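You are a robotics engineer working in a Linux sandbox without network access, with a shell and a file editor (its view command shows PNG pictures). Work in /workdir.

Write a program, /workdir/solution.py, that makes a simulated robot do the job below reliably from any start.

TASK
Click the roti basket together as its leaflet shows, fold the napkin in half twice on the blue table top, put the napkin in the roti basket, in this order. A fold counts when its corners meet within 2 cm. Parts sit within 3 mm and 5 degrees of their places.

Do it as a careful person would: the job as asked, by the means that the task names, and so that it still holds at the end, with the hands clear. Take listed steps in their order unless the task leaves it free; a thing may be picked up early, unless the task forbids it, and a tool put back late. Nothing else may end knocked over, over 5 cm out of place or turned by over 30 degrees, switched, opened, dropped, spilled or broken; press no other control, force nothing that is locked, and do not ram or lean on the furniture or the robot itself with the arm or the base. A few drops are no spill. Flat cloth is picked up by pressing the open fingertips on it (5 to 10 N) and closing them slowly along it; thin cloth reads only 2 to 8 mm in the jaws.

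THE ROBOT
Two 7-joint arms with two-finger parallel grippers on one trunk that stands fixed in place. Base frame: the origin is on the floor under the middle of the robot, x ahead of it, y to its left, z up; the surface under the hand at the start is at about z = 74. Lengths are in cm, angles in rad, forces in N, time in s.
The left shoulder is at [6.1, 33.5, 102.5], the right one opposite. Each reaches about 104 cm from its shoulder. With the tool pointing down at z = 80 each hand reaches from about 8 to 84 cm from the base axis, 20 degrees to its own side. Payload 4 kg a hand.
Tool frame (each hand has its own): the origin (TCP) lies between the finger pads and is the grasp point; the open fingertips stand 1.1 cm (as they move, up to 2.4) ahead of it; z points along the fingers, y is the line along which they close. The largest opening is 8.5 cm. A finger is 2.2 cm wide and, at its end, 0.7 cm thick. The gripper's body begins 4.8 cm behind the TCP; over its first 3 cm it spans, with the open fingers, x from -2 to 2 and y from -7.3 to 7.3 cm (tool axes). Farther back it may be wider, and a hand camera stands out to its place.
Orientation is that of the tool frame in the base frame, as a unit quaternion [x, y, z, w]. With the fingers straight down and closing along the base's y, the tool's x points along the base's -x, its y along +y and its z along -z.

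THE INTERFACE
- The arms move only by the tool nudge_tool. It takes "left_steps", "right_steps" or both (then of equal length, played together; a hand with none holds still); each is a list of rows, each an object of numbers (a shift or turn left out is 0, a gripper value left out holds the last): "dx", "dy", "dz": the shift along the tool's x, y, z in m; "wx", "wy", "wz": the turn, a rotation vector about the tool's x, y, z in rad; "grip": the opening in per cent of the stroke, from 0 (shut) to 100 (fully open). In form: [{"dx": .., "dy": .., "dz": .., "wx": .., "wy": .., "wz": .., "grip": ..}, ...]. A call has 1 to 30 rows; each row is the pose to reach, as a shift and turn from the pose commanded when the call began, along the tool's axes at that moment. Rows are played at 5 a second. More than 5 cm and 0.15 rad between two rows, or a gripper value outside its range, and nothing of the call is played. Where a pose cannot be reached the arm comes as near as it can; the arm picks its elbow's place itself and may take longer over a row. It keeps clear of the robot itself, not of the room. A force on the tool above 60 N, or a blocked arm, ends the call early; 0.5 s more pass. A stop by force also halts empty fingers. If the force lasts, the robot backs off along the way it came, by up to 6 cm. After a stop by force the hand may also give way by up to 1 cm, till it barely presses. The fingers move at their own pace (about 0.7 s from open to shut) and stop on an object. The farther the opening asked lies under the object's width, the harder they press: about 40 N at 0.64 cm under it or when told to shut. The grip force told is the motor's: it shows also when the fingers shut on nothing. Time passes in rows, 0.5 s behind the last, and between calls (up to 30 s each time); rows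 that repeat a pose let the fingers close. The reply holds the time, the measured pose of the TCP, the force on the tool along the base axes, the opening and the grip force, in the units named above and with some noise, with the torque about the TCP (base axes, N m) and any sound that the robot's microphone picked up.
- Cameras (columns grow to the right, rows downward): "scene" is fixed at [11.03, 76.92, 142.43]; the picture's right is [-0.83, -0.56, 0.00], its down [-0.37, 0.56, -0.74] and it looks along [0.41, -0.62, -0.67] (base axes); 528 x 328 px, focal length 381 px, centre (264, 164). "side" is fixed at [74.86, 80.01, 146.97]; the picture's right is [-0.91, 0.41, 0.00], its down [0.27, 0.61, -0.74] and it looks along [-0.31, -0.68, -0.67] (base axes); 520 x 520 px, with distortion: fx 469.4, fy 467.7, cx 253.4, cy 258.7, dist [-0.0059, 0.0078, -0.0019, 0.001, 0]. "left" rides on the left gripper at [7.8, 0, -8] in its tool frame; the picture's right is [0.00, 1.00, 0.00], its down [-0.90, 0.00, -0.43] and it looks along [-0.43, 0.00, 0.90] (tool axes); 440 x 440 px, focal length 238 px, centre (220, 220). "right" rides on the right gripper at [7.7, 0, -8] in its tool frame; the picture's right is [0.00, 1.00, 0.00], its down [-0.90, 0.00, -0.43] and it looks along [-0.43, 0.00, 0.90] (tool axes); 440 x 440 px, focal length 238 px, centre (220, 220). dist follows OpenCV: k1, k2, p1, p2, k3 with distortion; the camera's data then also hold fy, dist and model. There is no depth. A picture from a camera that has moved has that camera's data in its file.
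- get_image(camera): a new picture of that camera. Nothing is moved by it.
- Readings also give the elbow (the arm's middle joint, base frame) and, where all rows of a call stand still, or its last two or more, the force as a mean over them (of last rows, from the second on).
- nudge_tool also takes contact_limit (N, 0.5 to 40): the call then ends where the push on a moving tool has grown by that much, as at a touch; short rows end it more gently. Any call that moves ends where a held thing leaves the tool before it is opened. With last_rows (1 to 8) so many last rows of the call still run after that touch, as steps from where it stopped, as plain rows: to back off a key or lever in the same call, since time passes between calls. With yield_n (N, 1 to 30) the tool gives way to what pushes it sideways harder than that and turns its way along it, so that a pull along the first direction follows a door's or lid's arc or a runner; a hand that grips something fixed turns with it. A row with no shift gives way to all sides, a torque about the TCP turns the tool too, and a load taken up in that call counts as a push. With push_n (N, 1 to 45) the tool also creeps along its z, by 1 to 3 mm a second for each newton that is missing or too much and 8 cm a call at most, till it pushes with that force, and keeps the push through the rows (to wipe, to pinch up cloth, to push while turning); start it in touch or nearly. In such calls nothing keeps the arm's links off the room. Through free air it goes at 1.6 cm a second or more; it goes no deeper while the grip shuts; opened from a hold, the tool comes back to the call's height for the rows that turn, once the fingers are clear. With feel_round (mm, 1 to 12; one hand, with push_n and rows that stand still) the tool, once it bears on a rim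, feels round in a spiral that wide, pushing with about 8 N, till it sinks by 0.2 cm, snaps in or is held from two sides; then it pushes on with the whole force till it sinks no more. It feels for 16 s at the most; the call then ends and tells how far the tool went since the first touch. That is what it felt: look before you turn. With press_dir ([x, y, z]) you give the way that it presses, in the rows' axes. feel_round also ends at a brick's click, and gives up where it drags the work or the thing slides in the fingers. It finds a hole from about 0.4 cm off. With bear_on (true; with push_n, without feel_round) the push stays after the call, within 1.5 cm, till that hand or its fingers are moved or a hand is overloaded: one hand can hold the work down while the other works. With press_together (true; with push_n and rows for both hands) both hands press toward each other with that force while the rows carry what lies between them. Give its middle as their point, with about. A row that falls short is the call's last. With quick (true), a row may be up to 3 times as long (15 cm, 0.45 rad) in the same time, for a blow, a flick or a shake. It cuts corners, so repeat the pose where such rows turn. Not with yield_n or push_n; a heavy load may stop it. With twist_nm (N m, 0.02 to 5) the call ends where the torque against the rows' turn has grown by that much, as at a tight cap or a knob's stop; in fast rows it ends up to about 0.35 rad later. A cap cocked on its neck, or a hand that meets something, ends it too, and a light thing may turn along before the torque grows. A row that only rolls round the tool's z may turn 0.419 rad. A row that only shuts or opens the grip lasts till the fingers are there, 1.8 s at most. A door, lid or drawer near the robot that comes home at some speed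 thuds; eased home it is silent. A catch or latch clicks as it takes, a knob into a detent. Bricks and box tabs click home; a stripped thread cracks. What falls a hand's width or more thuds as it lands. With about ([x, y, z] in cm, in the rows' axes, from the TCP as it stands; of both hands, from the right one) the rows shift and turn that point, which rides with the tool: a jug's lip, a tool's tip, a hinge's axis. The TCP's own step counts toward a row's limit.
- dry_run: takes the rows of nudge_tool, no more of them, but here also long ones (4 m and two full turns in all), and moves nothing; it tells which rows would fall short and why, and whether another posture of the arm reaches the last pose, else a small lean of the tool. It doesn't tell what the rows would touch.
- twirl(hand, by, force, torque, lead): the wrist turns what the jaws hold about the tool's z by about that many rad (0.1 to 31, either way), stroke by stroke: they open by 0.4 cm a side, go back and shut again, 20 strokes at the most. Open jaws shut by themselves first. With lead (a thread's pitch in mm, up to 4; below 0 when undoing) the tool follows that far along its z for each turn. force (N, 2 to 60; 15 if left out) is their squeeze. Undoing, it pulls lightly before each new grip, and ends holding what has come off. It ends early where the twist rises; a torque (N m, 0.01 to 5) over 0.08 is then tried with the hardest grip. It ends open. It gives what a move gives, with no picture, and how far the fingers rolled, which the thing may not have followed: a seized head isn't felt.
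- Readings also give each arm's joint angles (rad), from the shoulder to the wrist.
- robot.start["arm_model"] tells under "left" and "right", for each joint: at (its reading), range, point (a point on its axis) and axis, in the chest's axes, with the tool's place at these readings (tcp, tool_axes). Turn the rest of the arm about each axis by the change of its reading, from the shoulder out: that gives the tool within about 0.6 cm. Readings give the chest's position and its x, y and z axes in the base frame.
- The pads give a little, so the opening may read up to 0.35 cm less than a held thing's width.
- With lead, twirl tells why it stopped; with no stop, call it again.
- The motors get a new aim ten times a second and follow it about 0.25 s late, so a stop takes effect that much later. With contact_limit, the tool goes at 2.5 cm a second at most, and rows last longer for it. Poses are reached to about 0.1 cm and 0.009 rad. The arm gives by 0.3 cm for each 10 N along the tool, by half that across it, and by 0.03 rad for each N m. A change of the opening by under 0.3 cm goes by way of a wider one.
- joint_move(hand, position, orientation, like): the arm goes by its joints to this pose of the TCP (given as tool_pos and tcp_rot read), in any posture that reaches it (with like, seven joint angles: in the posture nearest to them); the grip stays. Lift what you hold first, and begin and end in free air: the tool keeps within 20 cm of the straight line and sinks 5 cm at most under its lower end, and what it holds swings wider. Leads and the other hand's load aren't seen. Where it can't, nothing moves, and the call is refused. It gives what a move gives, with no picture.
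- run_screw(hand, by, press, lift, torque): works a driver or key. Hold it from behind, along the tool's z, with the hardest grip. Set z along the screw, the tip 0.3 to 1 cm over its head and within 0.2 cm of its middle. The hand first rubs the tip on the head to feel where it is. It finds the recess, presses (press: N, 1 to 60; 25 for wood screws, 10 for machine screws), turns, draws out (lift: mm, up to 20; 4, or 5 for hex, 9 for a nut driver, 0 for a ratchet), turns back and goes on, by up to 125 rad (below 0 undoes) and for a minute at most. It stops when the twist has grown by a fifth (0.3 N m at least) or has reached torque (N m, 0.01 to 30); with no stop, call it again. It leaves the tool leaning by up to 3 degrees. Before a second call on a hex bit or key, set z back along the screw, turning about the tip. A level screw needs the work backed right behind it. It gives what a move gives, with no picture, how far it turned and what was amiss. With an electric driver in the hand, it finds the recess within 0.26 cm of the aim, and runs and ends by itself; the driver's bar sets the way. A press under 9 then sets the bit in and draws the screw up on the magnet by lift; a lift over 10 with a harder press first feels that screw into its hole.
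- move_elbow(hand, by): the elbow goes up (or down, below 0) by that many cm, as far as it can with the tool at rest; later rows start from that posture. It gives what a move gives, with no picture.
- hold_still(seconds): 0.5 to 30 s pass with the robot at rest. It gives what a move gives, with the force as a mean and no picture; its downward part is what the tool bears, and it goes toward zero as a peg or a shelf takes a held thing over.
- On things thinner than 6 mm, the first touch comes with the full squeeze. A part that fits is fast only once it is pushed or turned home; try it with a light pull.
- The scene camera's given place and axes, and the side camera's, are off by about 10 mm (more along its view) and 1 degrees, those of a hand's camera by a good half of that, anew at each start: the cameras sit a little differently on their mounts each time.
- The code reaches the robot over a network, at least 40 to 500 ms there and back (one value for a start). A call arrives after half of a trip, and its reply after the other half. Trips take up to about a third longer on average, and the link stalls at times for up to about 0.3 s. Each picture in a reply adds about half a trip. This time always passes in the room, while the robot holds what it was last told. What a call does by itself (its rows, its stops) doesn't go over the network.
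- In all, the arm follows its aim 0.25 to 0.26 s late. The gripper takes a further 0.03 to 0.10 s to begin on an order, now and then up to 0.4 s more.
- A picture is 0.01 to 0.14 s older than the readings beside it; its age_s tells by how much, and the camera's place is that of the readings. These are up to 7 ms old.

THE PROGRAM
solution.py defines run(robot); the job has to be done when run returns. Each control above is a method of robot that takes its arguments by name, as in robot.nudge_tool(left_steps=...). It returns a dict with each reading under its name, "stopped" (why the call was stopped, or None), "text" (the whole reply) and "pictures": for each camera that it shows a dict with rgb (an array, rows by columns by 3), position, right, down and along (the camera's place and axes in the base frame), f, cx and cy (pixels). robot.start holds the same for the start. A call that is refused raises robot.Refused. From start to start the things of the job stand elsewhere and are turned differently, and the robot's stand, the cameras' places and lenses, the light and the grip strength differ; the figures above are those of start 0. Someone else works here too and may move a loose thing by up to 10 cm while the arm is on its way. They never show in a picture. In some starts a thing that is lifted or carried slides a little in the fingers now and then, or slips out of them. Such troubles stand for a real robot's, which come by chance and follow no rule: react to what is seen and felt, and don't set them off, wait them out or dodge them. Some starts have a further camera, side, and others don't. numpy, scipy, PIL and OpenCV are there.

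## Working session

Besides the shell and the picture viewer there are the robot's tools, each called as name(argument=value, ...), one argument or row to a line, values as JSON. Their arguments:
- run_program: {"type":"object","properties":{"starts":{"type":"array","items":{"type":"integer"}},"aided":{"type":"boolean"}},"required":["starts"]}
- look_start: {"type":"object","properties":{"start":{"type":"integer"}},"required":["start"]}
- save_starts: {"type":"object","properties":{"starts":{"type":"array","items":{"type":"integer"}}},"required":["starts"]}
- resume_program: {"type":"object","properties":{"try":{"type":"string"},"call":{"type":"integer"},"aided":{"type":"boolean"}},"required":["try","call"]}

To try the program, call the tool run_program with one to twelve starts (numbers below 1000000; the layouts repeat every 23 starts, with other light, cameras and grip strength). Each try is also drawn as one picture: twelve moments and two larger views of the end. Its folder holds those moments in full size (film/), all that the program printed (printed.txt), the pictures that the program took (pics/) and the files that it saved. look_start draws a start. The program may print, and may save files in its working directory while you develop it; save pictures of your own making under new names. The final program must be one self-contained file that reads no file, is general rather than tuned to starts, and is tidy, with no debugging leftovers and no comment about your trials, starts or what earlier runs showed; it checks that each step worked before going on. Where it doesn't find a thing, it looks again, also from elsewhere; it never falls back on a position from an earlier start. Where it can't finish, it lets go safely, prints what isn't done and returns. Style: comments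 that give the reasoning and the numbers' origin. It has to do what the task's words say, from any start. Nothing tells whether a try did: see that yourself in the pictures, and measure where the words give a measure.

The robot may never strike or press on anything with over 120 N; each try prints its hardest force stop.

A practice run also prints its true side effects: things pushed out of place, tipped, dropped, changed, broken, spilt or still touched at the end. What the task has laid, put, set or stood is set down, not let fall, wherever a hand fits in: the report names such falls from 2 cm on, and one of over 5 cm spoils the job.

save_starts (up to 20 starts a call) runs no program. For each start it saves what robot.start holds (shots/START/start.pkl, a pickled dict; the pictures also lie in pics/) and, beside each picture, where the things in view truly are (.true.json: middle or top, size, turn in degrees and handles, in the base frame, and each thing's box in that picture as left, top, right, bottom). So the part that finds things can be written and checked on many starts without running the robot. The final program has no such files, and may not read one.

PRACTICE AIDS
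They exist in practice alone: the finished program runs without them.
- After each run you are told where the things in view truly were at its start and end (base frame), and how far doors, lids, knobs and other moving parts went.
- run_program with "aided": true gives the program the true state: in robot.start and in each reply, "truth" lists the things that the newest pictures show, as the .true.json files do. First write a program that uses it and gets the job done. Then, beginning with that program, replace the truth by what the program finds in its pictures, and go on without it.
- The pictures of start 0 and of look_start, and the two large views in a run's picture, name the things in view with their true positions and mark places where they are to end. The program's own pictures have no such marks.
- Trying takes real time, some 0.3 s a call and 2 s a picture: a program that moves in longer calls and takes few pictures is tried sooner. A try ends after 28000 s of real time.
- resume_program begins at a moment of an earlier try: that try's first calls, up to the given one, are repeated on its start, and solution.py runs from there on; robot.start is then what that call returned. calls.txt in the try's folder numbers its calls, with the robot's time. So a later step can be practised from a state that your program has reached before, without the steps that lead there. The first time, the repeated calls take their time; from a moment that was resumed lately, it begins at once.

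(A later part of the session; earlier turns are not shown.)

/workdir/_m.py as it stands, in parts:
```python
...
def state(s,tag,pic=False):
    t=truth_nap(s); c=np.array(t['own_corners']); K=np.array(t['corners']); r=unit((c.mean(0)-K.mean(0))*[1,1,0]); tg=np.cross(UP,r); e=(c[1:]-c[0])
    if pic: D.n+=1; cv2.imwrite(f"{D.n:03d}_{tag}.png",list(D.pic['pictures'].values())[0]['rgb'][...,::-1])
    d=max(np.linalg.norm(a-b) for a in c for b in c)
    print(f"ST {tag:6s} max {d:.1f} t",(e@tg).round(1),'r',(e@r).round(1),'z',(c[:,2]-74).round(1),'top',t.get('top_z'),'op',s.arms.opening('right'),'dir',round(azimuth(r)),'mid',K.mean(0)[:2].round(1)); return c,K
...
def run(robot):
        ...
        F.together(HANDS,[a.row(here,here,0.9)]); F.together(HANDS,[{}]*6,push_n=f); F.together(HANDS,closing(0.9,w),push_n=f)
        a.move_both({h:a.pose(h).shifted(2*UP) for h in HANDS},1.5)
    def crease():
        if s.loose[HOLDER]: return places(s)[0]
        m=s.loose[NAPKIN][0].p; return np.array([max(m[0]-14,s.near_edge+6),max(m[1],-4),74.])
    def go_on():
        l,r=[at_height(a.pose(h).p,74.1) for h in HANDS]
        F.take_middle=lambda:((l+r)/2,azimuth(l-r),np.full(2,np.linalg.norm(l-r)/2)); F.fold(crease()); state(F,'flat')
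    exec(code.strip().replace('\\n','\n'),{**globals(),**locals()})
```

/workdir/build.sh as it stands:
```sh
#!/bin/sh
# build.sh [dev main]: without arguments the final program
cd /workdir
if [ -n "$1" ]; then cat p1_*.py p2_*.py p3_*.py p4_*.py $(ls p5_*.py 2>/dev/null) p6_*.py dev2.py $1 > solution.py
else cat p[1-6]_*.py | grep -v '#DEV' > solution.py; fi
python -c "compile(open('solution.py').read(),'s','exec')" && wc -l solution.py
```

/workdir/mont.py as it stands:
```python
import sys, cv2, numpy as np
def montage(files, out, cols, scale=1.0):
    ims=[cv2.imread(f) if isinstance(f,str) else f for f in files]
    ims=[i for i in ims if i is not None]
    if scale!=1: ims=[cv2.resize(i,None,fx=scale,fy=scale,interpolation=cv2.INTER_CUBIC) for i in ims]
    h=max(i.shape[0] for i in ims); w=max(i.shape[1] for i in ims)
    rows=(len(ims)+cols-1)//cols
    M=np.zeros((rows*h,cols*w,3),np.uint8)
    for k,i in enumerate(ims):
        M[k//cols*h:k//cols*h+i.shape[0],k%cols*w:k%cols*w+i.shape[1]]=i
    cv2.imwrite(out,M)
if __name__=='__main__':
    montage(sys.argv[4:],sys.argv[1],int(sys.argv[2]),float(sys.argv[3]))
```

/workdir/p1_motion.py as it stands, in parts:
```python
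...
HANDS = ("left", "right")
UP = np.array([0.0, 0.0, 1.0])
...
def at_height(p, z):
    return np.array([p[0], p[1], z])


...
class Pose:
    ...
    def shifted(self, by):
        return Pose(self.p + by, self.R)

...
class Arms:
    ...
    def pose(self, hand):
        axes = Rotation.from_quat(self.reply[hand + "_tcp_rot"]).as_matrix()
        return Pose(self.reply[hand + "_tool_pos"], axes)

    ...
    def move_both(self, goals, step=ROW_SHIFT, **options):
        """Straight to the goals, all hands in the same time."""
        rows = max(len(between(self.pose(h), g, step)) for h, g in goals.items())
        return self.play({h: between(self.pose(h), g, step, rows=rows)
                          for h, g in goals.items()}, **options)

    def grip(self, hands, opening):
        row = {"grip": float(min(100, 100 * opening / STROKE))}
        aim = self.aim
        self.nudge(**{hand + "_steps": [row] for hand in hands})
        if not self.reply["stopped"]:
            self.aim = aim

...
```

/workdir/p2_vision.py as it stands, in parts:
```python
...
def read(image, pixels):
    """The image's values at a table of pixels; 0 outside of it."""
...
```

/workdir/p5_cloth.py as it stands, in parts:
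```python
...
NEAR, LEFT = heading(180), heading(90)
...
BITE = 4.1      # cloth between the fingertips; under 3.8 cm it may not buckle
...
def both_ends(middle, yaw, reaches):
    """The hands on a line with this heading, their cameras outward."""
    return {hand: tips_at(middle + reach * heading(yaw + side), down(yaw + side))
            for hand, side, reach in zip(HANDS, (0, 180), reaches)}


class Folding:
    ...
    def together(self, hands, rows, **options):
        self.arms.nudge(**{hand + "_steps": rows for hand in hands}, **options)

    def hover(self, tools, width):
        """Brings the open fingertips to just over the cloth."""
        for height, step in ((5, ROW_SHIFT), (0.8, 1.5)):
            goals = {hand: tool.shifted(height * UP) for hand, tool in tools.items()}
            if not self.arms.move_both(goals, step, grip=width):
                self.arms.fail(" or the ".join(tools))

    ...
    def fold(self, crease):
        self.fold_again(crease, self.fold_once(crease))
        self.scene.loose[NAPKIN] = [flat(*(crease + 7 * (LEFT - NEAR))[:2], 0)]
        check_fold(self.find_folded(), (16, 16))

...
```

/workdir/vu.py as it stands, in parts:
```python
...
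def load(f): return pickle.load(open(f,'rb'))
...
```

```bash
cd /workdir; cat p1_motion.py
```

```text
"""Clicks the roti basket together, folds the napkin twice and puts it in.

All measuring is done with the two hand cameras, after they have been calibrated
on the checked napkin. Things are found by their colours and measured by fitting
their outlines. Parts are aimed by sight and seated by touch; one that slips or
has been moved is looked for and taken again. Lengths are in cm, angles in
degrees and forces in N, unless a name or a comment says otherwise."""

import itertools
import time
from collections import namedtuple

import cv2
import numpy as np
from scipy.optimize import least_squares
from scipy.spatial.transform import Rotation

HANDS = ("left", "right")
UP = np.array([0.0, 0.0, 1.0])
TABLE = 74.0            # height of the table top, from the task sheet
TIP = 2.42              # nearly shut fingertips ahead of the TCP, by touch
STROKE = 8.53           # opening at grip 100
ROW_SHIFT = 4.5         # a row may shift 5 cm and turn 0.15 rad
ROW_TURN = 0.14
REACH = 72.0            # shoulder to wrist: 73.5 stretched, less a reserve
CAMERA = np.array([7.7, 0, -8])     # a hand's camera in the tool's frame,
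SIGHT = np.array([-0.43, 0, 0.9])   # and the way it looks
CRUISE = 91.0           # the open fingers then clear the basket's handles


class Trouble(Exception):
    """A step did not work."""


class Mishap(Trouble):
    """A thing is not where it was thought to be; a new look may mend that."""


# ------------------------------------------------------------------ geometry

def unit(v):
    return np.asarray(v, float) / np.linalg.norm(v)


def heading(degrees):
    a = np.radians(degrees)
    return np.array([np.cos(a), np.sin(a), 0.0])


def azimuth(v):
    return np.degrees(np.arctan2(v[1], v[0]))


def wrap(degrees, period=360.0):
    return (degrees + period / 2) % period - period / 2


def turn(axis, degrees):
    return Rotation.from_rotvec(unit(axis) * np.radians(degrees)).as_matrix()


def at_height(p, z):
    return np.array([p[0], p[1], z])


def down(side, lean=0.0, toward=None):
    """Tool axes with the fingers down and the camera on the azimuth `side`.

    The fingers then swing by `lean` degrees to the azimuth `toward`, which is
    the camera's side if left out."""
    x = heading(side)
    axes = np.column_stack([x, np.cross(-UP, x), -UP])
    way = x if toward is None else heading(toward)
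    return turn(np.cross(way, UP), lean) @ axes


class Pose:
    """A place `p` and axes `R`; a @ b is b, given in a's frame."""

    def __init__(self, p, R):
        self.p, self.R = np.array(p, float), np.array(R, float)

    def __matmul__(self, other):
        return Pose(self.point(other.p), self.R @ other.R)

    def point(self, local):
        return self.p + np.asarray(local, float) @ self.R.T

    def local(self, point):
        return (np.asarray(point, float) - self.p) @ self.R

    def inverse(self):
        return Pose(-self.p @ self.R, self.R.T)

    def shifted(self, by):
        return Pose(self.p + by, self.R)

    def backed(self, cm):
        return self.shifted(-cm * self.R[:, 2])

    @property
    def yaw(self):
        return azimuth(self.R[:, 0])


class Rough(Pose):
    """The pose of a part that has fallen; it is known to a few mm only."""


def flat(x, y, yaw, z=TABLE):
    return Pose([x, y, z], turn(UP, yaw))


def tip_ahead(opening):
    """The fingertips draw back as the fingers open (measured by touch)."""
    return np.interp(opening, [1.7, 3.0, 5.1, 7.3, STROKE], [TIP, 2.35, 2.06, 1.54, 1.08])


def tips_at(point, axes):
    return Pose(point, axes).backed(TIP)


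def between(a, b, step=ROW_SHIFT, extra_turns=0, rows=1):
    """Poses on the straight way from a to b. The tool's z swings the short
    way; the roll about it can take whole turns more or less."""
    normal = np.cross(a.R[:, 2], b.R[:, 2])
    sine = np.linalg.norm(normal)
    swing = normal / max(sine, 1e-9) * np.arctan2(sine, a.R[:, 2] @ b.R[:, 2])
    swung = Rotation.from_rotvec(swing).as_matrix() @ a.R
    roll = Rotation.from_matrix(swung.T @ b.R).as_rotvec()[2]
    roll += 2 * np.pi * extra_turns
    count = max(rows, np.linalg.norm(b.p - a.p) / step,
                np.hypot(np.linalg.norm(swing), roll) / ROW_TURN)
    count = int(np.ceil(count))
    return [Pose(a.p + (b.p - a.p) * f,
                 Rotation.from_rotvec(swing * f).as_matrix() @ a.R
                 @ Rotation.from_rotvec([0, 0, roll * f]).as_matrix())
            for f in np.arange(1, count + 1) / count]


# ---------------------------------------------------------------------- arms

class Arms:
    """Moves the hands to poses in the base frame."""

    def __init__(self, robot):
        self.robot = robot
        self.reply = robot.start
        self.snaps = 0      # how many times a part was heard to snap in
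        self.wall = -np.inf     # y of the room's wall, once it has been seen
        self.aim = {hand: self.pose(hand) for hand in HANDS}
        self.shoulder, self.roll_sign = {}, {}
        for hand in HANDS:
            model = robot.start["arm_model"][hand]
            joint = np.array(model["point"])
            self.shoulder[hand] = joint[1] + robot.start["chest position"]
            self.upper_arm = np.linalg.norm(joint[3] - joint[1])
            self.forearm = np.linalg.norm(joint[5] - joint[3])
            self.hand_length = np.linalg.norm(model["tcp"] - joint[5])
            # The right arm counts its last joint the other way round.
            self.roll_sign[hand] = np.sign(np.dot(model["axis"][6], -UP))

    def pose(self, hand):
        axes = Rotation.from_quat(self.reply[hand + "_tcp_rot"]).as_matrix()
        return Pose(self.reply[hand + "_tool_pos"], axes)

    def opening(self, hand):
        return self.reply[hand + "_opening"]

    def posture(self, hand, pose):
        """Shoulder-to-wrist distance, wrist bend and wrist roll (degrees) of
        the arm at this pose, with the elbow straight up."""
        wrist = pose.backed(self.hand_length).p
        span = np.linalg.norm(wrist - self.shoulder[hand])
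        along = (wrist - self.shoulder[hand]) / span
        a, b = self.upper_arm, self.forearm
        d = np.clip(span, a - b + 0.1, a + b - 0.1)
        foot = (a * a - b * b + d * d) / (2 * d)
        rise = unit(UP - along * along[2]) * np.sqrt(a * a - foot * foot)
        fore = unit((d - foot) * along - rise) @ pose.R
        return span, np.degrees(np.arccos(fore[2])), -azimuth(fore)

    def strain(self, hand, pose):
        """Near 0 for an easy pose, over 1 for one at the arm's limits."""
        span, bend, roll = self.posture(hand, pose)
        room = pose.backed(self.hand_length).p[1] - self.wall
        # The elbow folds to 24 cm, the wrist bends 117 and rolls 175 degrees;
        # past 150 the arm swings its elbow far out to spare the wrist.
        # A nearly straight wrist has to spin fast for a small move.
        # The wrist's housing needs 4 cm from its middle to the wall.
        return max((span - REACH + 6) / 6, (31 - span) / 5, (bend - 102) / 12,
                   (25 - bend) / 18, (abs(roll) - 110) / 45, (9 - room) / 3, 0.0)

    def unwind(self, hand, pose):
        """Goes by the joints to a pose in free air, ending elbow up."""
        _, bend, roll = self.posture(hand, pose)
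        way = azimuth(pose.backed(self.hand_length).p - self.shoulder[hand])
        sign = self.roll_sign[hand]
        like = np.radians([-sign * way, 35, 0, 75, 0, bend, sign * roll])
        self.reply = self.robot.joint_move(
            hand=hand, position=pose.p.tolist(), like=like.tolist(),
            orientation=Rotation.from_matrix(pose.R).as_quat().tolist())
        self.aim[hand] = self.pose(hand)

    def route(self, hand, goals, step=ROW_SHIFT):
        """Poses through the goals, rolling the way that the wrist can go."""
        here = self.pose(hand)
        joint = self.reply[hand + "_joint angles"][6] * self.roll_sign[hand]
        roll = np.degrees(joint)
        roll += wrap(self.posture(hand, here)[2] - roll)
        poses = []
        for goal in goals:
            for pose in between(here, goal):
                roll += wrap(self.posture(hand, pose)[2] - roll)
            # A little overwinding is better than a whole turn on a short way.
            turns = -round(roll / 360) if abs(roll) > 190 else 0
            poses += between(here, goal, step, turns)
            here, roll = goal, roll + 360 * turns
        return poses

    def nudge(self, **arguments):
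        self.reply = self.robot.nudge_tool(**arguments)
        self.aim = {hand: self.pose(hand) for hand in HANDS}
        self.snaps += any("heard" in line and "snap" in line
                          for line in self.reply["text"].splitlines())

    def play(self, paths, grip=None, **options):
        """Runs the hands through lists of poses of equal length. Returns
        whether they got to the end."""
        count = len(next(iter(paths.values())))
        done = 0
        while done < count:
            # 21 rows turn less than half a turn, so no rotation vector flips.
            batch = min(21, count - done)
            starts = {hand: self.aim[hand] for hand in paths}
            lead = max(len(between(starts[h], paths[h][done])) for h in paths)
            if lead > 1:
                batch = 1
            steps, ends = {}, {}
            for hand, start in starts.items():
                poses = between(start, paths[hand][done], rows=lead)
                poses = (poses + paths[hand][done + 1:done + batch])[:21]
                steps[hand + "_steps"] = [self.row(start, pose, grip)
                                          for pose in poses]
                ends[hand] = poses[-1]
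            self.nudge(**steps, **options)
            if self.reply["stopped"] or "out of reach" in self.reply["text"]:
                return False
            # Rows count from the commanded pose, which each move misses anew
            # by about 0.05 cm. So the readings correct it only by a quarter.
            for hand, end in ends.items():
                told = self.pose(hand)
                if np.linalg.norm(told.p - end.p) < 0.25 and "push_n" not in options:
                    self.aim[hand] = between(end, told, rows=4)[0]
            done += batch if lead <= 21 else 0
        return True

    @staticmethod
    def row(start, pose, grip):
        step = start.inverse() @ pose
        numbers = [*step.p / 100, *Rotation.from_matrix(step.R).as_rotvec()]
        row = dict(zip(("dx", "dy", "dz", "wx", "wy", "wz"), map(float, numbers)))
        if grip is not None:
            row["grip"] = float(min(100, 100 * grip / STROKE))
        return row

    def move(self, hand, *goals, step=ROW_SHIFT, **options):
        return self.play({hand: self.route(hand, goals, step)}, **options)

    def move_both(self, goals, step=ROW_SHIFT, **options):
        """Straight to the goals, all hands in the same time."""
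        rows = max(len(between(self.pose(h), g, step)) for h, g in goals.items())
        return self.play({h: between(self.pose(h), g, step, rows=rows)
                          for h, g in goals.items()}, **options)

    def grip(self, hands, opening):
        row = {"grip": float(min(100, 100 * opening / STROKE))}
        aim = self.aim
        self.nudge(**{hand + "_steps": [row] for hand in hands})
        if not self.reply["stopped"]:
            self.aim = aim

    def go(self, hand, *goals, **options):
        """A move through free air, which has to succeed."""
        if not self.move(hand, *goals, **options):
            self.fail(hand)

    def fail(self, hand):
        why = self.reply["stopped"] or "the pose is out of reach"
        if "left the tool" in why:
            raise Mishap("it slipped out of the fingers")
        raise Trouble(f"the {hand} hand did not get there: {why}")

    def let_go(self, hand, gape):
        self.grip([hand], gape)
        self.go(hand, self.pose(hand).backed(4.5), step=1.5)

    def put_down(self, hand):
        """Lowers whatever the hand may still hold till it touches, and lets go."""
        if self.opening(hand) < STROKE - 0.5:
            if self.reply[hand + "_grasp_force"] > 10 and self.opening(hand) > 0.1:
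                tool = self.pose(hand)
                self.move(hand, Pose(at_height(tool.p, TABLE), tool.R), step=0.4, contact_limit=2)
            self.let_go(hand, np.clip(self.opening(hand) + 1.2, 2.4, STROKE))

    def travel(self, hand, goal, grip=None):
        """To a pose by way of the air above the things. The hand backs along
        its fingers, or rises and rights itself if that is easier on the arm."""
        def raised(pose):
            if pose.p[2] >= CRUISE:
                return pose
            return min(pose.backed((pose.p[2] - CRUISE) / pose.R[2, 2]),
                       Pose(at_height(pose.p, CRUISE), down(pose.yaw)),
                       key=lambda way: max(0.85, self.strain(hand, way)))

        there = self.move(hand, raised(self.pose(hand)), raised(goal), goal, grip=grip)
        if self.reply["stopped"]:
            self.fail(hand)
        # The arm may have drifted into a posture that doesn't reach the goal,
        # or flipped its shoulder over, whose first joint then soon runs out.
        if not there or self.reply[hand + "_joint angles"][1] < -0.4:
            self.go(hand, raised(self.pose(hand)))
            self.unwind(hand, raised(goal).backed(5))
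            self.go(hand, goal, grip=grip)
```

```bash
cd /workdir; python mont.py m.png 3 1.1 runs/069_start627/001_post_l.png runs/069_start627/002_post_r.png runs/069_start627/005_look_down_r.png runs/069_start627/003_un_l.png runs/069_start627/004_un_r.png; python - <<'E'
import pickle
for f in ('001_post_l','003_un_l'):
    d=pickle.load(open(f'/workdir/runs/069_start627/{f}.pkl','rb'))
    print([t for t in d['truth'] if t['name']=='napkin'], d['last']['left_tool_pos'], d['last']['right_tool_pos'])
E
grep -n "class View" -A75 p2_vision.py
```

```text
[{'name': 'napkin', 'centre': [66.6, 5.2, 74.2], 'corners': [[52.5, 20.5, 74.1], [53.6, -9.8, 74.1], [79.1, -9.8, 74.2], [79.2, 20.5, 74.1]], 'top_z': 75.5, 'own_corners': [[52.5, 20.5, 74.1], [53.6, -9.8, 74.1], [79.1, -9.8, 74.2], [79.2, 20.5, 74.1]], 'lies_open': 0.9}] [66.24, 16.6, 76.52] [66.53, -6.44, 76.53]
[{'name': 'napkin', 'centre': [66.3, 5.3, 74.1], 'corners': [[50.6, 20.5, 74.1], [52.0, -9.8, 74.1], [79.7, -9.8, 74.2], [80.6, 20.4, 74.1]], 'top_z': 75.6, 'own_corners': [[50.6, 20.5, 74.1], [52.0, -9.8, 74.1], [79.7, -9.8, 74.2], [80.6, 20.4, 74.1]], 'lies_open': 0.97}] [66.13, 16.62, 77.88] [66.43, -6.45, 77.86]
79:class View:
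80-    """A hand camera's picture. `mount` sets the camera's told place right."""
81-
82-    def __init__(self, picture, mount, tool, opening):
83-        self.rgb = picture["rgb"].astype(np.float32)
84-        self.focal = picture["f"]
85-        # The told centre counts from the picture's corner, OpenCV from the
86-        # middle of the first pixel.
87-        self.centre = np.array([picture["cx"], picture["cy"]]) - 0.5
88-        axes = np.column_stack([picture[k] for k in ("right", "down", "along")])
89-        self.told = Pose(picture["position"], Rotation.from_matrix(axes).as_matrix())
90-        self.camera = self.told @ mount
91-        self.tool = tool
92-        self.clear = np.ones(self.rgb.shape[:2], np.float32)
93-        self.hide(fingers(opening), tool)
94-        self.colour = {name: seen * self.clear
95-                       for name, seen in colours(self.rgb).items()}
96-
97-    def project(self, points):
98-        local = self.camera.local(points)
99-        depth = np.maximum(local[..., 2:], 1e-3)
100-        return local[..., :2] / depth * self.focal + self.centre
101-
102-    def cast(self, pixels, z):
103-        """Where the rays through the pixels meet the level z."""
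104-        slope = (pixels - self.centre) / self.focal
105-        rays = np.insert(slope, 2, 1.0, axis=-1) @ self.camera.R.T
106-        return self.camera.p + rays * ((z - self.camera.p[2]) / rays[..., 2:])
107-
108-    def sample(self, image, points):
109-        return read(image, self.project(points))
110-
111-    def hull(self, points):
112-        """The corners, in order, of a convex body's picture: their numbers and
113-        pixels. A body that reaches behind the camera has none."""
114-        if self.camera.local(points)[:, 2].min() < 1:
115-            return np.zeros(0, int), np.zeros((0, 2))
116-        pixels = self.project(points)
117-        order = cv2.convexHull(pixels.astype(np.float32), returnPoints=False)[:, 0]
118-        return order, pixels[order]
119-
120-    def hide(self, bodies, pose):
121-        """Marks the picture of a thing as no use for what lies behind it."""
122-        for body in bodies:
123-            corners = self.hull(pose.point(body))[1].round().astype(np.int32)
124-            if len(corners):
125-                cv2.fillConvexPoly(self.clear, corners, 0)
126-                cv2.polylines(self.clear, [corners], True, 0, 3)
127-
128-
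129-# -------------------------------------------------------------------- shapes
130-
131-class Shape:
132-    """How a thing looks, in its own frame; sizes are measured in pictures.
133-
134-    rest: height of the origin when the thing stands on the table.
135-    size: half its length, half its width, and its top over the origin.
136-    sure: the least score and support (see search and fit) of a true sight.
137-    marks: (colour, weight, points on one level), to find it by.
138-    bodies: corners of its convex pieces, to measure it by. They have `colour`.
139-    backdrop: further pieces, whose own edges are no use.
140-    yaws: the turns that it may have."""
141-
142-    def __init__(self, name, rest, size, sure, marks, bodies=(), colour=None,
143-                 backdrop=(), yaws=range(0, 180, 3)):
144-        self.name, self.rest, self.sure, self.marks = name, rest, sure, marks
145-        self.yaws = yaws
146-        self.half, self.top = size[:2], size[2]
147-        self.bodies, self.colour, self.backdrop = bodies, colour, backdrop
148-        self.box = block((-size[0], size[0]), (-size[1], size[1]), (-rest, self.top))
149-
150-
151-def spread(xs, ys, z=0.0):
152-    return np.array([(x, y, z) for x in xs for y in ys], float)
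153-
154-
```

View /workdir/m.png

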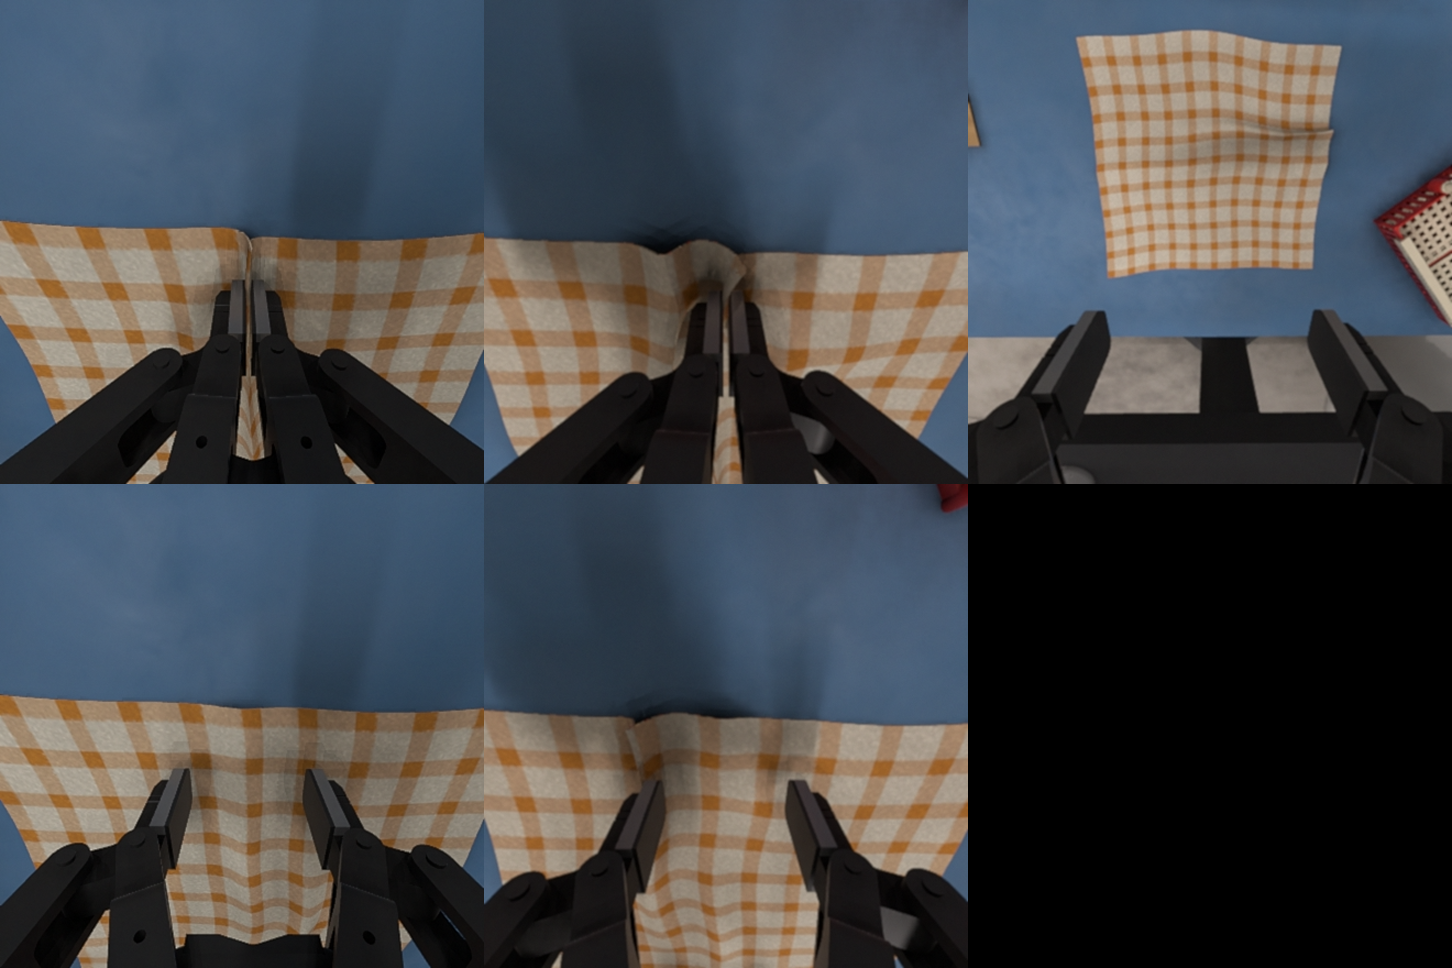

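```bash
cd /workdir; grep -h PIN runs/058_start8/log.txt | head -3; ls runs/058_start0 | sed -n 27,50p | tr '\n' ' '; cat l13.py 2>/dev/null | head -40; grep -n "def lattice" -A8 p*.py; grep -n "def colours" -A28 p2_vision.py; grep -n "def look_down" -A22 p3_scene.py; grep -n "def clearance" -A16 p3_scene.py
```

```text
PIN 0 size 30.3 30.3 | L 1.0 1.1 R 1.0 0.9 | L 1.7 3.8 R 1.6 1.8 top 75.5 op [0.15, 0.15] | L 0.1 1.8 R 0.0 0.2 top 75.7 t 121 102 
PIN 1 size 28.5 30.1 | L 1.0 -0.4 R 1.0 1.1 | L 2.0 0.1 R 1.1 2.0 top 75.6 op [0.2, 0.23] | L 0.4 -1.0 R -0.8 0.9 top 74.8 t 144 150 
PIN 2 size 29.1 30.1 | L 1.1 0.4 R 1.1 0.9 | L 3.6 4.2 R 1.2 1.5 top 76.1 op [0.2, 0.15] | L 3.2 2.0 R -0.3 1.2 top 76.4 t 192 311 
014_look_down_r.pkl 014_look_down_r.png 015_pre0_l.pkl 015_pre0_l.png 016_pre0_r.pkl 016_pre0_r.png 017_post0_l.pkl 017_post0_l.png 018_post0_r.pkl 018_post0_r.png 019_pre1_l.pkl 019_pre1_l.png 020_pre1_r.pkl 020_pre1_r.png 021_post1_l.pkl 021_post1_l.png 022_post1_r.pkl 022_post1_r.png 023_pre2_l.pkl 023_pre2_l.png 024_pre2_r.pkl 024_pre2_r.png 025_post2_l.pkl 025_post2_l.png def run(robot):
    import fcntl
    start_log()
    with open('/workdir/qq.txt','r+') as f:
        fcntl.flock(f,fcntl.LOCK_EX); L=f.read().splitlines(); f.seek(0); f.truncate(); f.write(''.join(l+'\n' for l in L[1:]))
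    sys.stdout=open('/workdir/qq.log','a',buffering=1); print('VAR',L[0]); here=flat(0,0,0,0)
    def rows(ws): return [{'grip':float(100*w/STROKE)} for w in ws]
    def both(r,**k):
        rep=robot.nudge_tool(left_steps=r,right_steps=r,**k); print('   t',rep['t'],'op',rep['left_opening'],rep['right_opening'],'gf',rep['left_grasp_force'],rep['right_grasp_force'],'F',rep['left_wrist_force'],rep['right_wrist_force'],'z',rep['left_tool_pos'][2],rep['right_tool_pos'][2],(rep['stopped'] or '')[:60])
    def closing(a,b,step=0.38,**k): both(rows(np.r_[np.linspace(a,b,2+int(abs(a-b)/step)),b]),**k)
    def up(cm): both([{'dz':-cm/100}])
    def shut(): both([{'grip':0.0},{}])
    def T():
        r=robot.get_image(camera='left'); D.n+=1; cv2.imwrite(f'{D.n:02d}.png',r['pictures']['left']['rgb'][...,::-1])
        t=[t for t in r['truth'] if t['name']=='napkin'][0]; c=np.array(t['own_corners']); print('  x',c[:,0],'L %.1f R %.1f'%(np.linalg.norm(c[0]-c[3]),np.linalg.norm(c[1]-c[2])),'top',t.get('top_z'))
    exec(L[0])
p2_vision.py:24:def lattice(middle, half, cell):
p2_vision.py-25-    """Points of a level square about `middle`; rows run along x."""
p2_vision.py-26-    steps = np.arange(-round(half / cell), round(half / cell) + 1) * cell
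p2_vision.py-27-    return middle + np.stack(np.broadcast_arrays(steps[:, None], steps, 0.0), -1)
p2_vision.py-28-
p2_vision.py-29-
p2_vision.py-30-def peak_offset(before, peak, after):
p2_vision.py-31-    return 0.5 * (before - after) / np.minimum(before - 2 * peak + after, -1e-9)
p2_vision.py-32-
41:def colours(rgb):
42-    """Maps from 0 to 1 of the colours of the job's things. Ratios of channels
43-    do not change with the light's strength. Once the table top is balanced to
44-    a fixed blue, (R-G)/(R+G) is 0.53 on the basket and 0.2 at most elsewhere;
45-    (B-R)/(B+R) is 0.24 on the table, -0.11 on cream parts, -0.33 on wood."""
46-    rgb = cv2.GaussianBlur(rgb, (0, 0), 0.6) + 2
47-    table = rgb[(rgb[..., 2] > 1.3 * rgb[..., 0]) & (rgb[..., 1] > 50)]
48-    if len(table) > 0.03 * rgb[..., 0].size:
49-        rgb *= [0.755, 1, 1.235] / np.median(table / table[:, 1:2], axis=0)
50-    r, g, b = cv2.split(rgb)
51-    blue = ramp((b - r) / (b + r), 0.03, 0.15) * ramp(g, 25, 40)
52-    red = ramp((r - g) / (r + g), 0.27, 0.43)
53-    tan = ramp((r - b) / (r + b), 0.18, 0.28) * (1 - red)
54-    pale = ramp(1 - blue - red - tan, 0, 1) * ramp(g, 60, 95)
55-    # Warm light turns a cream part nearly tan, and its shaded side is dim.
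56-    cream = (1 - blue - red) * (1 - 0.7 * ramp((r - b) / (r + b), 0.24, 0.32)) * ramp(g, 30, 50)
57-    relief = np.tanh(8 * (g / cv2.GaussianBlur(g, (0, 0), 6) - 1))
58-    # In red light the napkin's checks vanish, and a trim or handle on it shows
59-    # brighter than its own shade. A grid's bars are too thin to count as rods.
60-    rod = ramp(r / cv2.GaussianBlur(r, (0, 0), 6), 1.0, 1.1) * (1 - blue - red)
61-    rod = cv2.erode(rod, cv2.getStructuringElement(cv2.MORPH_ELLIPSE, (5, 5)))
62-    rod = cv2.GaussianBlur(rod, (0, 0), 1.5)
63-    return dict(blue=blue, red=red, tan=tan, cream=cream, pale=pale, relief=relief, rod=rod)
64-
65-
66-def fingers(opening):
67-    """Corners of the palm, the pads and the linkages in the tool's frame."""
68-    gap, tip = opening / 2, tip_ahead(opening)
69-    # Back from the tip, inner side, outer side, half width; from pictures.
80:    def look_down(self, hand, point, height, alone=True):
81-        """A view from straight above the point, which shows well over the fingers;
82-        or from farther ahead or back, if the arm needs that. The other hand is
83-        parked first if this one is to be `alone`."""
84-        x, y = point[0], max(point[1], self.right_end + 14)
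85-        options = []
86-        for ahead in (0, 5, -5, 10, -10, 15):
87-            axes = down(0, 8 - np.degrees(np.arctan2(ahead, height)))
88-            options.append(Pose([x + ahead, y, TABLE + height] - axes @ CAMERA, axes))
89-        goal = min(options, key=lambda pose: max(0.8, self.arms.strain(hand, pose)))
90-        if alone:
91-            self.clear_way_for(hand)
92-        self.arms.travel(hand, goal, STROKE)
93-        return self.look(hand)
94-
95-    def sightings(self, view, shape, middle, half, share=1.0):
96-        """Poses of loose things of this shape in the view, with their scores.
97-        `share` of such a thing has to show."""
98-        found, least = [], share * shape.sure[0]
99-        for score, pose in search(view, shape, middle, half, count=3) if shape.marks else ():
100-            support = 0.0
101-            if score >= least and shape.bodies:
102-                pose, support = fit(view, shape, pose, STANDING)
277:    def clearance(self, points, skip=()):
278-        """The least gap from the points to the room's wall and to the things,
279-        but for the shapes and poses in `skip`. The basket counts as solid."""
280-        gap = points[:, 1].min() - self.right_end
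281-        for shape, pose in self.things():
282-            if shape is NAPKIN or shape in skip or pose in skip:
283-                continue
284-            x, y, z = pose.local(points).T
285-            across = 0.81 * y + 0.59 * z if shape is LEAFLET else abs(y) - shape.half[1]
286-            gap = min(gap, np.max([abs(x) - shape.half[0], across, z - shape.top], 0).min())
287-        return gap
288-
289-    def room(self, tool, points, skip):
290-        """The clearance of points on a tool, which may be inside the basket."""
291-        if abs(self.basket.local(tool.point([0, 0, TIP]))[:2]).max() > 9.6:
292-            return self.clearance(tool.point(points), skip)
293-        x, y, z = self.basket.local(tool.point(points)).T
```

```bash
cd /workdir; python - <<'E'
import glob,pickle,numpy as np
for s in range(23):
    import json
    f=glob.glob(f'shots/{s}/**/*scene*.true.json',recursive=True)
    T=json.load(open(f[0])); T=T if isinstance(T,list) else T.get('things',T)
    n=[t for t in T if t['name']=='napkin']
    ne=None
    for r in sorted(glob.glob('runs/05[0-7]_start*')):
        k=int(r.split('start')[-1].split('_')[0])
        if k%23==s:
            p=sorted(glob.glob(r+'/*.pkl'))
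            if p: ne=pickle.load(open(p[-1],'rb'))['bounds']; break
    print(s, np.round(np.array(n[0]['corners'])[:,0].min(),1) if n else None, np.round(np.array(n[0]['corners']).mean(0)[:2],1) if n else None, None if ne is None else np.round(ne,1))
E
```

```text
0 41.2 [57.1 -2.5] [ 35. -69.]
1 47.5 [ 63.3 -13.1] [ 35.  -72.5]
2 39.9 [55.8  2.3] [ 34.5 -68.5]
3 46.2 [62.1  7.5] [ 40. -58.]
4 36.3 [52.1 -7.6] [ 30.5 -72.5]
5 36.2 [52.1  7.5] [ 30.  -57.5]
6 50.6 [66.3  5.6] [ 40.  -58.5]
7 38.1 [53.8 -5.3] [ 34.5 -68. ]
8 39.5 [55.8 -6.1] [ 35.5 -67.5]
9 46.3 [62.1 -7.5] [ 39.5 -72.5]
10 31.2 [47.1 -2.5] [ 25. -68.]
11 40.1 [ 56.6 -10. ] [ 35.  -72.5]
12 36.3 [52.1 -7.5] [ 29.5 -73. ]
13 46.3 [ 62.1 -12.5] [ 40. -73.]
14 41.2 [57.1 -2.5] [ 35.5 -67. ]
15 36.4 [52.3 -0.7] [ 29.  -66.5]
16 37.5 [53.8 -2.4] [ 35.  -68.5]
17 46.3 [62.1 -7.5] [ 40.  -72.5]
18 31.3 [47.1 -7.6] [ 24.5 -72. ]
19 41.3 [57.1 -7.6] [ 35.5 -72.5]
20 31.2 [47.1  2.5] [ 24.5 -62.5]
21 31.3 [47.1 -7.6] [ 25.5 -72.5]
22 41.3 [57.1 -2.6] [ 35.  -69.5]
```

```bash
cd /workdir; python - <<'E'
s=open('l14.py').read()
s=s.replace("    exec(code.strip()","""    def pull(cm,reach=11,at=9,f=4):
        l,r=[at_height(a.pose(h).p,74.1) for h in HANDS]; m=(l+r)/2; nh=m+at*NEAR
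        a.move_both(both_ends(nh+4*UP,90,(reach,reach)),2.5,grip=BITE); F.hover(both_ends(nh,90,(reach,reach)),BITE)
        F.together(HANDS,[{}]*8,push_n=f)
        a.move_both({h:a.pose(h).shifted(cm*NEAR) for h in HANDS},0.5,push_n=f)
        a.move_both({h:a.pose(h).shifted(6*UP) for h in HANDS},1.5)
    def release():
        a.grip(HANDS,BITE); a.move_both({h:a.pose(h).shifted(4*UP) for h in HANDS},1.5)
    exec(code.strip()""")
open('l14.py','w').write(s)
E
cat lab.py l14.py > _m.py; sh build.sh _m.py
cat > qq.txt <<'E'
055: T('post'); release(); T('rel'); pull(6); T('pulled'); F.fold(crease()); state(F,'flat')
058: T('post'); release(); T('rel'); pull(6); T('pulled'); F.fold(crease()); state(F,'flat')
E
: > qq.log
```

```text
2285 solution.py
```

resume_program(
  try="055_start627",
  call=269,
  aided=true,
)

```text
start 627: the program ran to its end; ended at 665 s after 60 calls; force stops 0; side effects: none; picture: runs/070_start627/film.png
truly, at the start (base frame, cm): roti basket middle [63.1, -21.2, 76.2], turned -89.0 degrees; steam grid middle [52.8, 29.9, 74.8], turned -79.0 degrees; steam grid middle [57.0, 48.5, 74.8], turned -105.0 degrees; basket handle middle [73.0, 43.8, 77.2], turned -90.0 degrees; rim trim middle [47.2, -29.8, 74.6], turned -109.0 degrees; basket handle middle [73.0, 36.8, 77.2], turned -90.0 degrees; rim trim middle [78.6, -22.8, 74.6], turned 103.0 degrees; napkin middle [66.8, 5.3, 74.0], its own corners [[50.6, 20.5, 74.1], [51.7, -9.7, 74.1], [82.0, -9.3, 74.2], [81.0, 21.0, 74.1]], 100% lying open; blue table top top [75.0, 3.3, 74.0], turned -90.0 degrees; roti basket top [63.1, -21.2, 75.2], turned -89.0 degrees
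truly, at the end (base frame, cm): roti basket middle [57.9, -31.9, 76.2], turned -140.0 degrees; steam grid middle [54.0, -35.3, 75.2], turned -140.0 degrees; steam grid middle [61.6, -28.5, 75.2], turned 41.0 degrees; basket handle middle [49.6, -39.0, 80.0], turned -140.0 degrees; basket handle middle [66.3, -24.9, 80.0], turned -140.0 degrees; rim trim middle [64.5, -39.7, 78.3], turned 40.0 degrees; napkin middle [51.2, 10.3, 74.4], its own corners [[58.2, 18.0, 74.1], [58.5, 16.5, 74.5], [58.0, 18.0, 74.2], [57.4, 18.1, 74.2]], 28% lying open; blue table top top [75.0, 3.3, 74.0], turned -90.0 degrees; roti basket top [57.9, -31.9, 75.2], turned -140.0 degrees
```

resume_program(
  try="058_start8",
  call=44,
  aided=true,
)

```text
start 8: the program ran to its end; ended at 242 s after 69 calls; force stops 0; side effects: none; picture: runs/071_start8/film.png
truly, at the start (base frame, cm): roti basket middle [55.3, -37.9, 76.2], turned -90.0 degrees; steam grid middle [51.8, 19.1, 74.8], turned -90.0 degrees; steam grid middle [46.5, 36.4, 74.8], turned -9.0 degrees; basket handle middle [68.0, 33.7, 77.2], turned -90.0 degrees; rim trim middle [39.8, -34.9, 74.6], turned 95.0 degrees; basket handle middle [68.0, 26.8, 77.2], turned -90.0 degrees; rim trim middle [81.1, -35.7, 74.6], turned 75.0 degrees; napkin middle [56.2, -6.4, 74.0], its own corners [[39.5, 8.2, 74.1], [41.7, -22.0, 74.1], [72.0, -20.4, 74.2], [69.8, 9.8, 74.1]], 100% lying open; blue table top top [70.0, -6.7, 74.0], turned -90.0 degrees; roti basket top [55.3, -37.9, 75.2], turned -90.0 degrees; roti basket leaflet middle [87.4, -4.2, 87.3], turned -87.0 degrees
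truly, at the end (base frame, cm): roti basket middle [55.3, -37.9, 76.2], turned -90.0 degrees; steam grid middle [51.8, 19.1, 74.8], turned -90.0 degrees; steam grid middle [46.5, 36.4, 74.8], turned -9.0 degrees; basket handle middle [68.0, 33.7, 77.2], turned -90.0 degrees; rim trim middle [39.8, -34.9, 74.6], turned 95.0 degrees; basket handle middle [68.0, 26.8, 77.2], turned -90.0 degrees; rim trim middle [81.1, -35.7, 74.6], turned 75.0 degrees; napkin middle [46.6, 4.3, 74.4], its own corners [[52.4, 12.9, 74.1], [52.7, 11.0, 74.4], [50.9, 14.1, 74.1], [55.4, 10.9, 74.1]], 31% lying open; blue table top top [70.0, -6.7, 74.0], turned -90.0 degrees; roti basket top [55.3, -37.9, 75.2], turned -90.0 degrees
```

```bash
cd /workdir; grep -v 'NAP carry' qq.log | cut -c1-220
```

```text
VAR 055: T('post'); release(); T('rel'); pull(6); T('pulled'); F.fold(crease()); state(F,'flat')
  post x [52.5 53.6 79.  79.2] L 26.7 R 25.4 top 75.5 [0.14, 0.13] 543.3
  rel x [51.2 52.6 79.6 80.7] L 29.5 R 27.0 top 75.5 [4.1, 4.08] 547.8
  pulled x [45.3 46.7 76.6 75.4] L 30.1 R 29.9 top 74.6 [4.1, 4.08] 559.6
== napkin [60.71  5.8  74.1 ] [60.65 16.74 74.1 ] [61.4  -6.22 74.1 ] err [-0.29 -0.05 -0.03] [ 0.3  -4.21  0.  ] [-0.25  3.03 -0.05]
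UNMOVED 3846 0.9255205607338091
NAP pinch 609.1 [[47.1, 20.7, 74.1], [48.5, -9.6, 74.1], [75.1, -8.8, 74.2], [73.3, 21.4, 74.1]] top 75.6 d [26.21 26.61 30.33 30.25 40.67 39.7 ] op [0.16, 0.15]
SIDES [15.9 30.4]
NAP fold1 637.1 [[59.7, 17.3, 74.1], [58.2, -12.7, 74.1], [59.5, -12.8, 74.2], [58.9, 17.4, 74.2]] top 76.3 d [ 0.81  1.31 30.04 30.21 30.1  30.11] op [8.48, 0.19]
EDGE 175.5 0.41 14.61
NAP fold2 660.6 [[58.2, 18.0, 74.1], [58.5, 16.5, 74.5], [58.0, 18.0, 74.2], [57.4, 18.1, 74.2]] top 77.3 d [0.81 1.61 1.58 0.61 0.22 1.96] op [8.48, 0.01]
SIDES [15.  16.3]
ST flat   max 2.0 t [-1.2  0.1  0.7] r [-0.9 -0.1 -0.5] z [0.1 0.5 0.2 0.2] top 77.3 op 8.5 dir 48 mid [51.4 10.3]
VAR 058: T('post'); release(); T('rel'); pull(6); T('pulled'); F.fold(crease()); state(F,'flat')
  post x [41.2 43.3 70.2 66. ] L 24.8 R 27.0 top 75.5 [0.17, 0.16] 112.9
  rel x [39.8 42.3 70.7 67.9] L 28.2 R 28.5 top 75.7 [4.17, 4.08] 116.5
  pulled x [34.  36.3 66.5 63.5] L 29.6 R 30.3 top 74.5 [4.17, 4.08] 127.8
== napkin [49.68 -6.2  74.1 ] [48.54  4.72 74.1 ] [ 51.   -17.52  74.1 ] err [-0.39 -0.43 -0.03] [-0.21 -4.58  0.  ] [-0.4   3.33 -0.05]
UNMOVED 3803 0.9105225600275161
NAP pinch 181.9 [[35.8, 8.6, 74.1], [37.7, -21.6, 74.1], [64.8, -20.0, 74.2], [62.1, 10.1, 74.1]] top 75.6 d [26.34 27.15 30.26 30.22 40.73 40.  ] op [0.21, 0.18]
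SIDES [16.72 32.54]
NAP fold1 210.3 [[53.5, 12.5, 74.1], [55.4, -17.8, 74.1], [55.1, -19.9, 74.1], [56.6, 10.2, 74.1]] top 76.2 d [ 3.86  2.12 30.36 30.14 32.44 28.03] op [8.5, 0.18]
EDGE 175.5 0.01 16.12
EDGE 176.5 0.05 16.12
EDGE 177.5 0.3 16.12
EDGE 178.5 0.49 16.12
NAP fold2 237.3 [[52.4, 12.9, 74.1], [52.7, 11.0, 74.4], [50.9, 14.1, 74.1], [55.4, 10.9, 74.1]] top 76.2 d [3.61 3.6  1.95 5.52 1.92 2.72] op [8.5, 0.0]
SIDES [16.93 17.68]
ST flat   max 5.5 t [-1.3  1.9 -3.6] r [-1.4  0.2  0. ] z [0.1 0.4 0.1 0.1] top 76.2 op 8.52 dir 56 mid [47.4  4.1]
```

```bash
cd /workdir; ls runs/071_start8 | grep png | tr '\n' ' '; python mont.py m.png 3 1.1 runs/058_start8/014_look_down_r.png runs/058_start8/015_pre0_l.png runs/058_start8/016_pre0_r.png runs/071_start8/007_look_down_r.png runs/058_start0/015_pre0_l.png runs/058_start0/016_pre0_r.png; grep -n "def calibrate" -A45 p3_scene.py; grep -n "^NAPKIN" -B3 -A8 p2_vision.py
```

```text
001_post_l.png 002_post_r.png 003_rel_l.png 004_rel_r.png 005_pulled_l.png 006_pulled_r.png 007_look_down_r.png 008_check_unmoved_r.png 009_pinch.png 010_carry.png 011_carry.png 012_look_down_l.png 013_fold1.png 014_carry.png 015_left_edge_r.png 016_carry.png 017_left_edge_r.png 018_carry.png 019_left_edge_r.png 020_carry.png 021_left_edge_r.png 022_carry.png 023_left_edge_r.png 024_fold2.png 025_look_down_r.png film.png 209:    def calibrate(self, hand):
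210-        arms, own = self.arms, 1 if hand == "left" else -1
211-        self.clear_way_for(hand)
212-        for shift in (0, -4):
213-            middle, views = self.loose[NAPKIN][0].p, []
214-            for side, lean, away in ((0, 15, 36), (-90, 25, 24), (-40, 0, 22),
215-                                     (20, -10, 22), (90, 0, 24)):
216-                axes = down(own * side, lean)
217-                back = axes @ (CAMERA + away * SIGHT)
218-                options = [Pose(middle - back + (shift - 3, own * y, 0), axes)
219-                           for y in range(4, 17, 3)]
220-                goal = min(options, key=lambda pose: max(arms.strain(hand, pose), 0.8))
221-                (arms.go if views else arms.travel)(hand, goal, grip=STROKE)
222-                views.append(self.look(hand))
223-            mount = fit_mount(views, middle)
224-            if mount:
225-                self.mount[hand] = mount
226-                return
227-            self.survey({NAPKIN: 1})
228-        raise Trouble(f"the {hand} hand's camera could not be calibrated")
229-
230-    def confirm(self, view, shape, expected):
231-        """Checks a thing that has just been measured; what is left to correct is
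232-        the error of one short move of the arm."""
233-        freedom = [0.05, 0.05, 0.02, 0.05, 0.05, 0.25]
234-        pose, support = fit(view, shape, expected, freedom, reaches=(4, 2))
235-        if support < 0.6 * shape.sure[1]:
236-            raise Mishap(f"a {shape.name} is not where it was")
237-        return pose
238-
239-    def refine(self, view, shape, expected, *sighted):
240-        """Measures a loose thing where it is expected, and notes its pose. From
241-        near by, a few mm put its edges out of a fit's reach; so there are five."""
242-        starts = [flat(*pose.p[:2], pose.yaw, TABLE + shape.rest) @ flat(x, y, 0, 0)
243-                  for pose in (*sighted, expected) for x, y in 0.45 * np.array(CROSS)]
244-        pose, support = max((fit(view, shape, start, STANDING) for start in starts),
245-                            key=lambda f: f[1])
246-        # A grid that is one row of holes off fits half, and so does a trim
247-        # that is shifted along itself.
248-        if support < (0.55 if shape in (GRID, TRIM) else shape.sure[1]):
249-            raise Mishap(f"a {shape.name} is not where it was")
250-        self.loose[shape] = [pose] + [p for p in self.loose[shape] if p is not expected]
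251-        return pose
252-
253-    def locate(self, view, shape, expected):
254-        """The same for a thing that somebody may have moved by up to 10 cm."""
```

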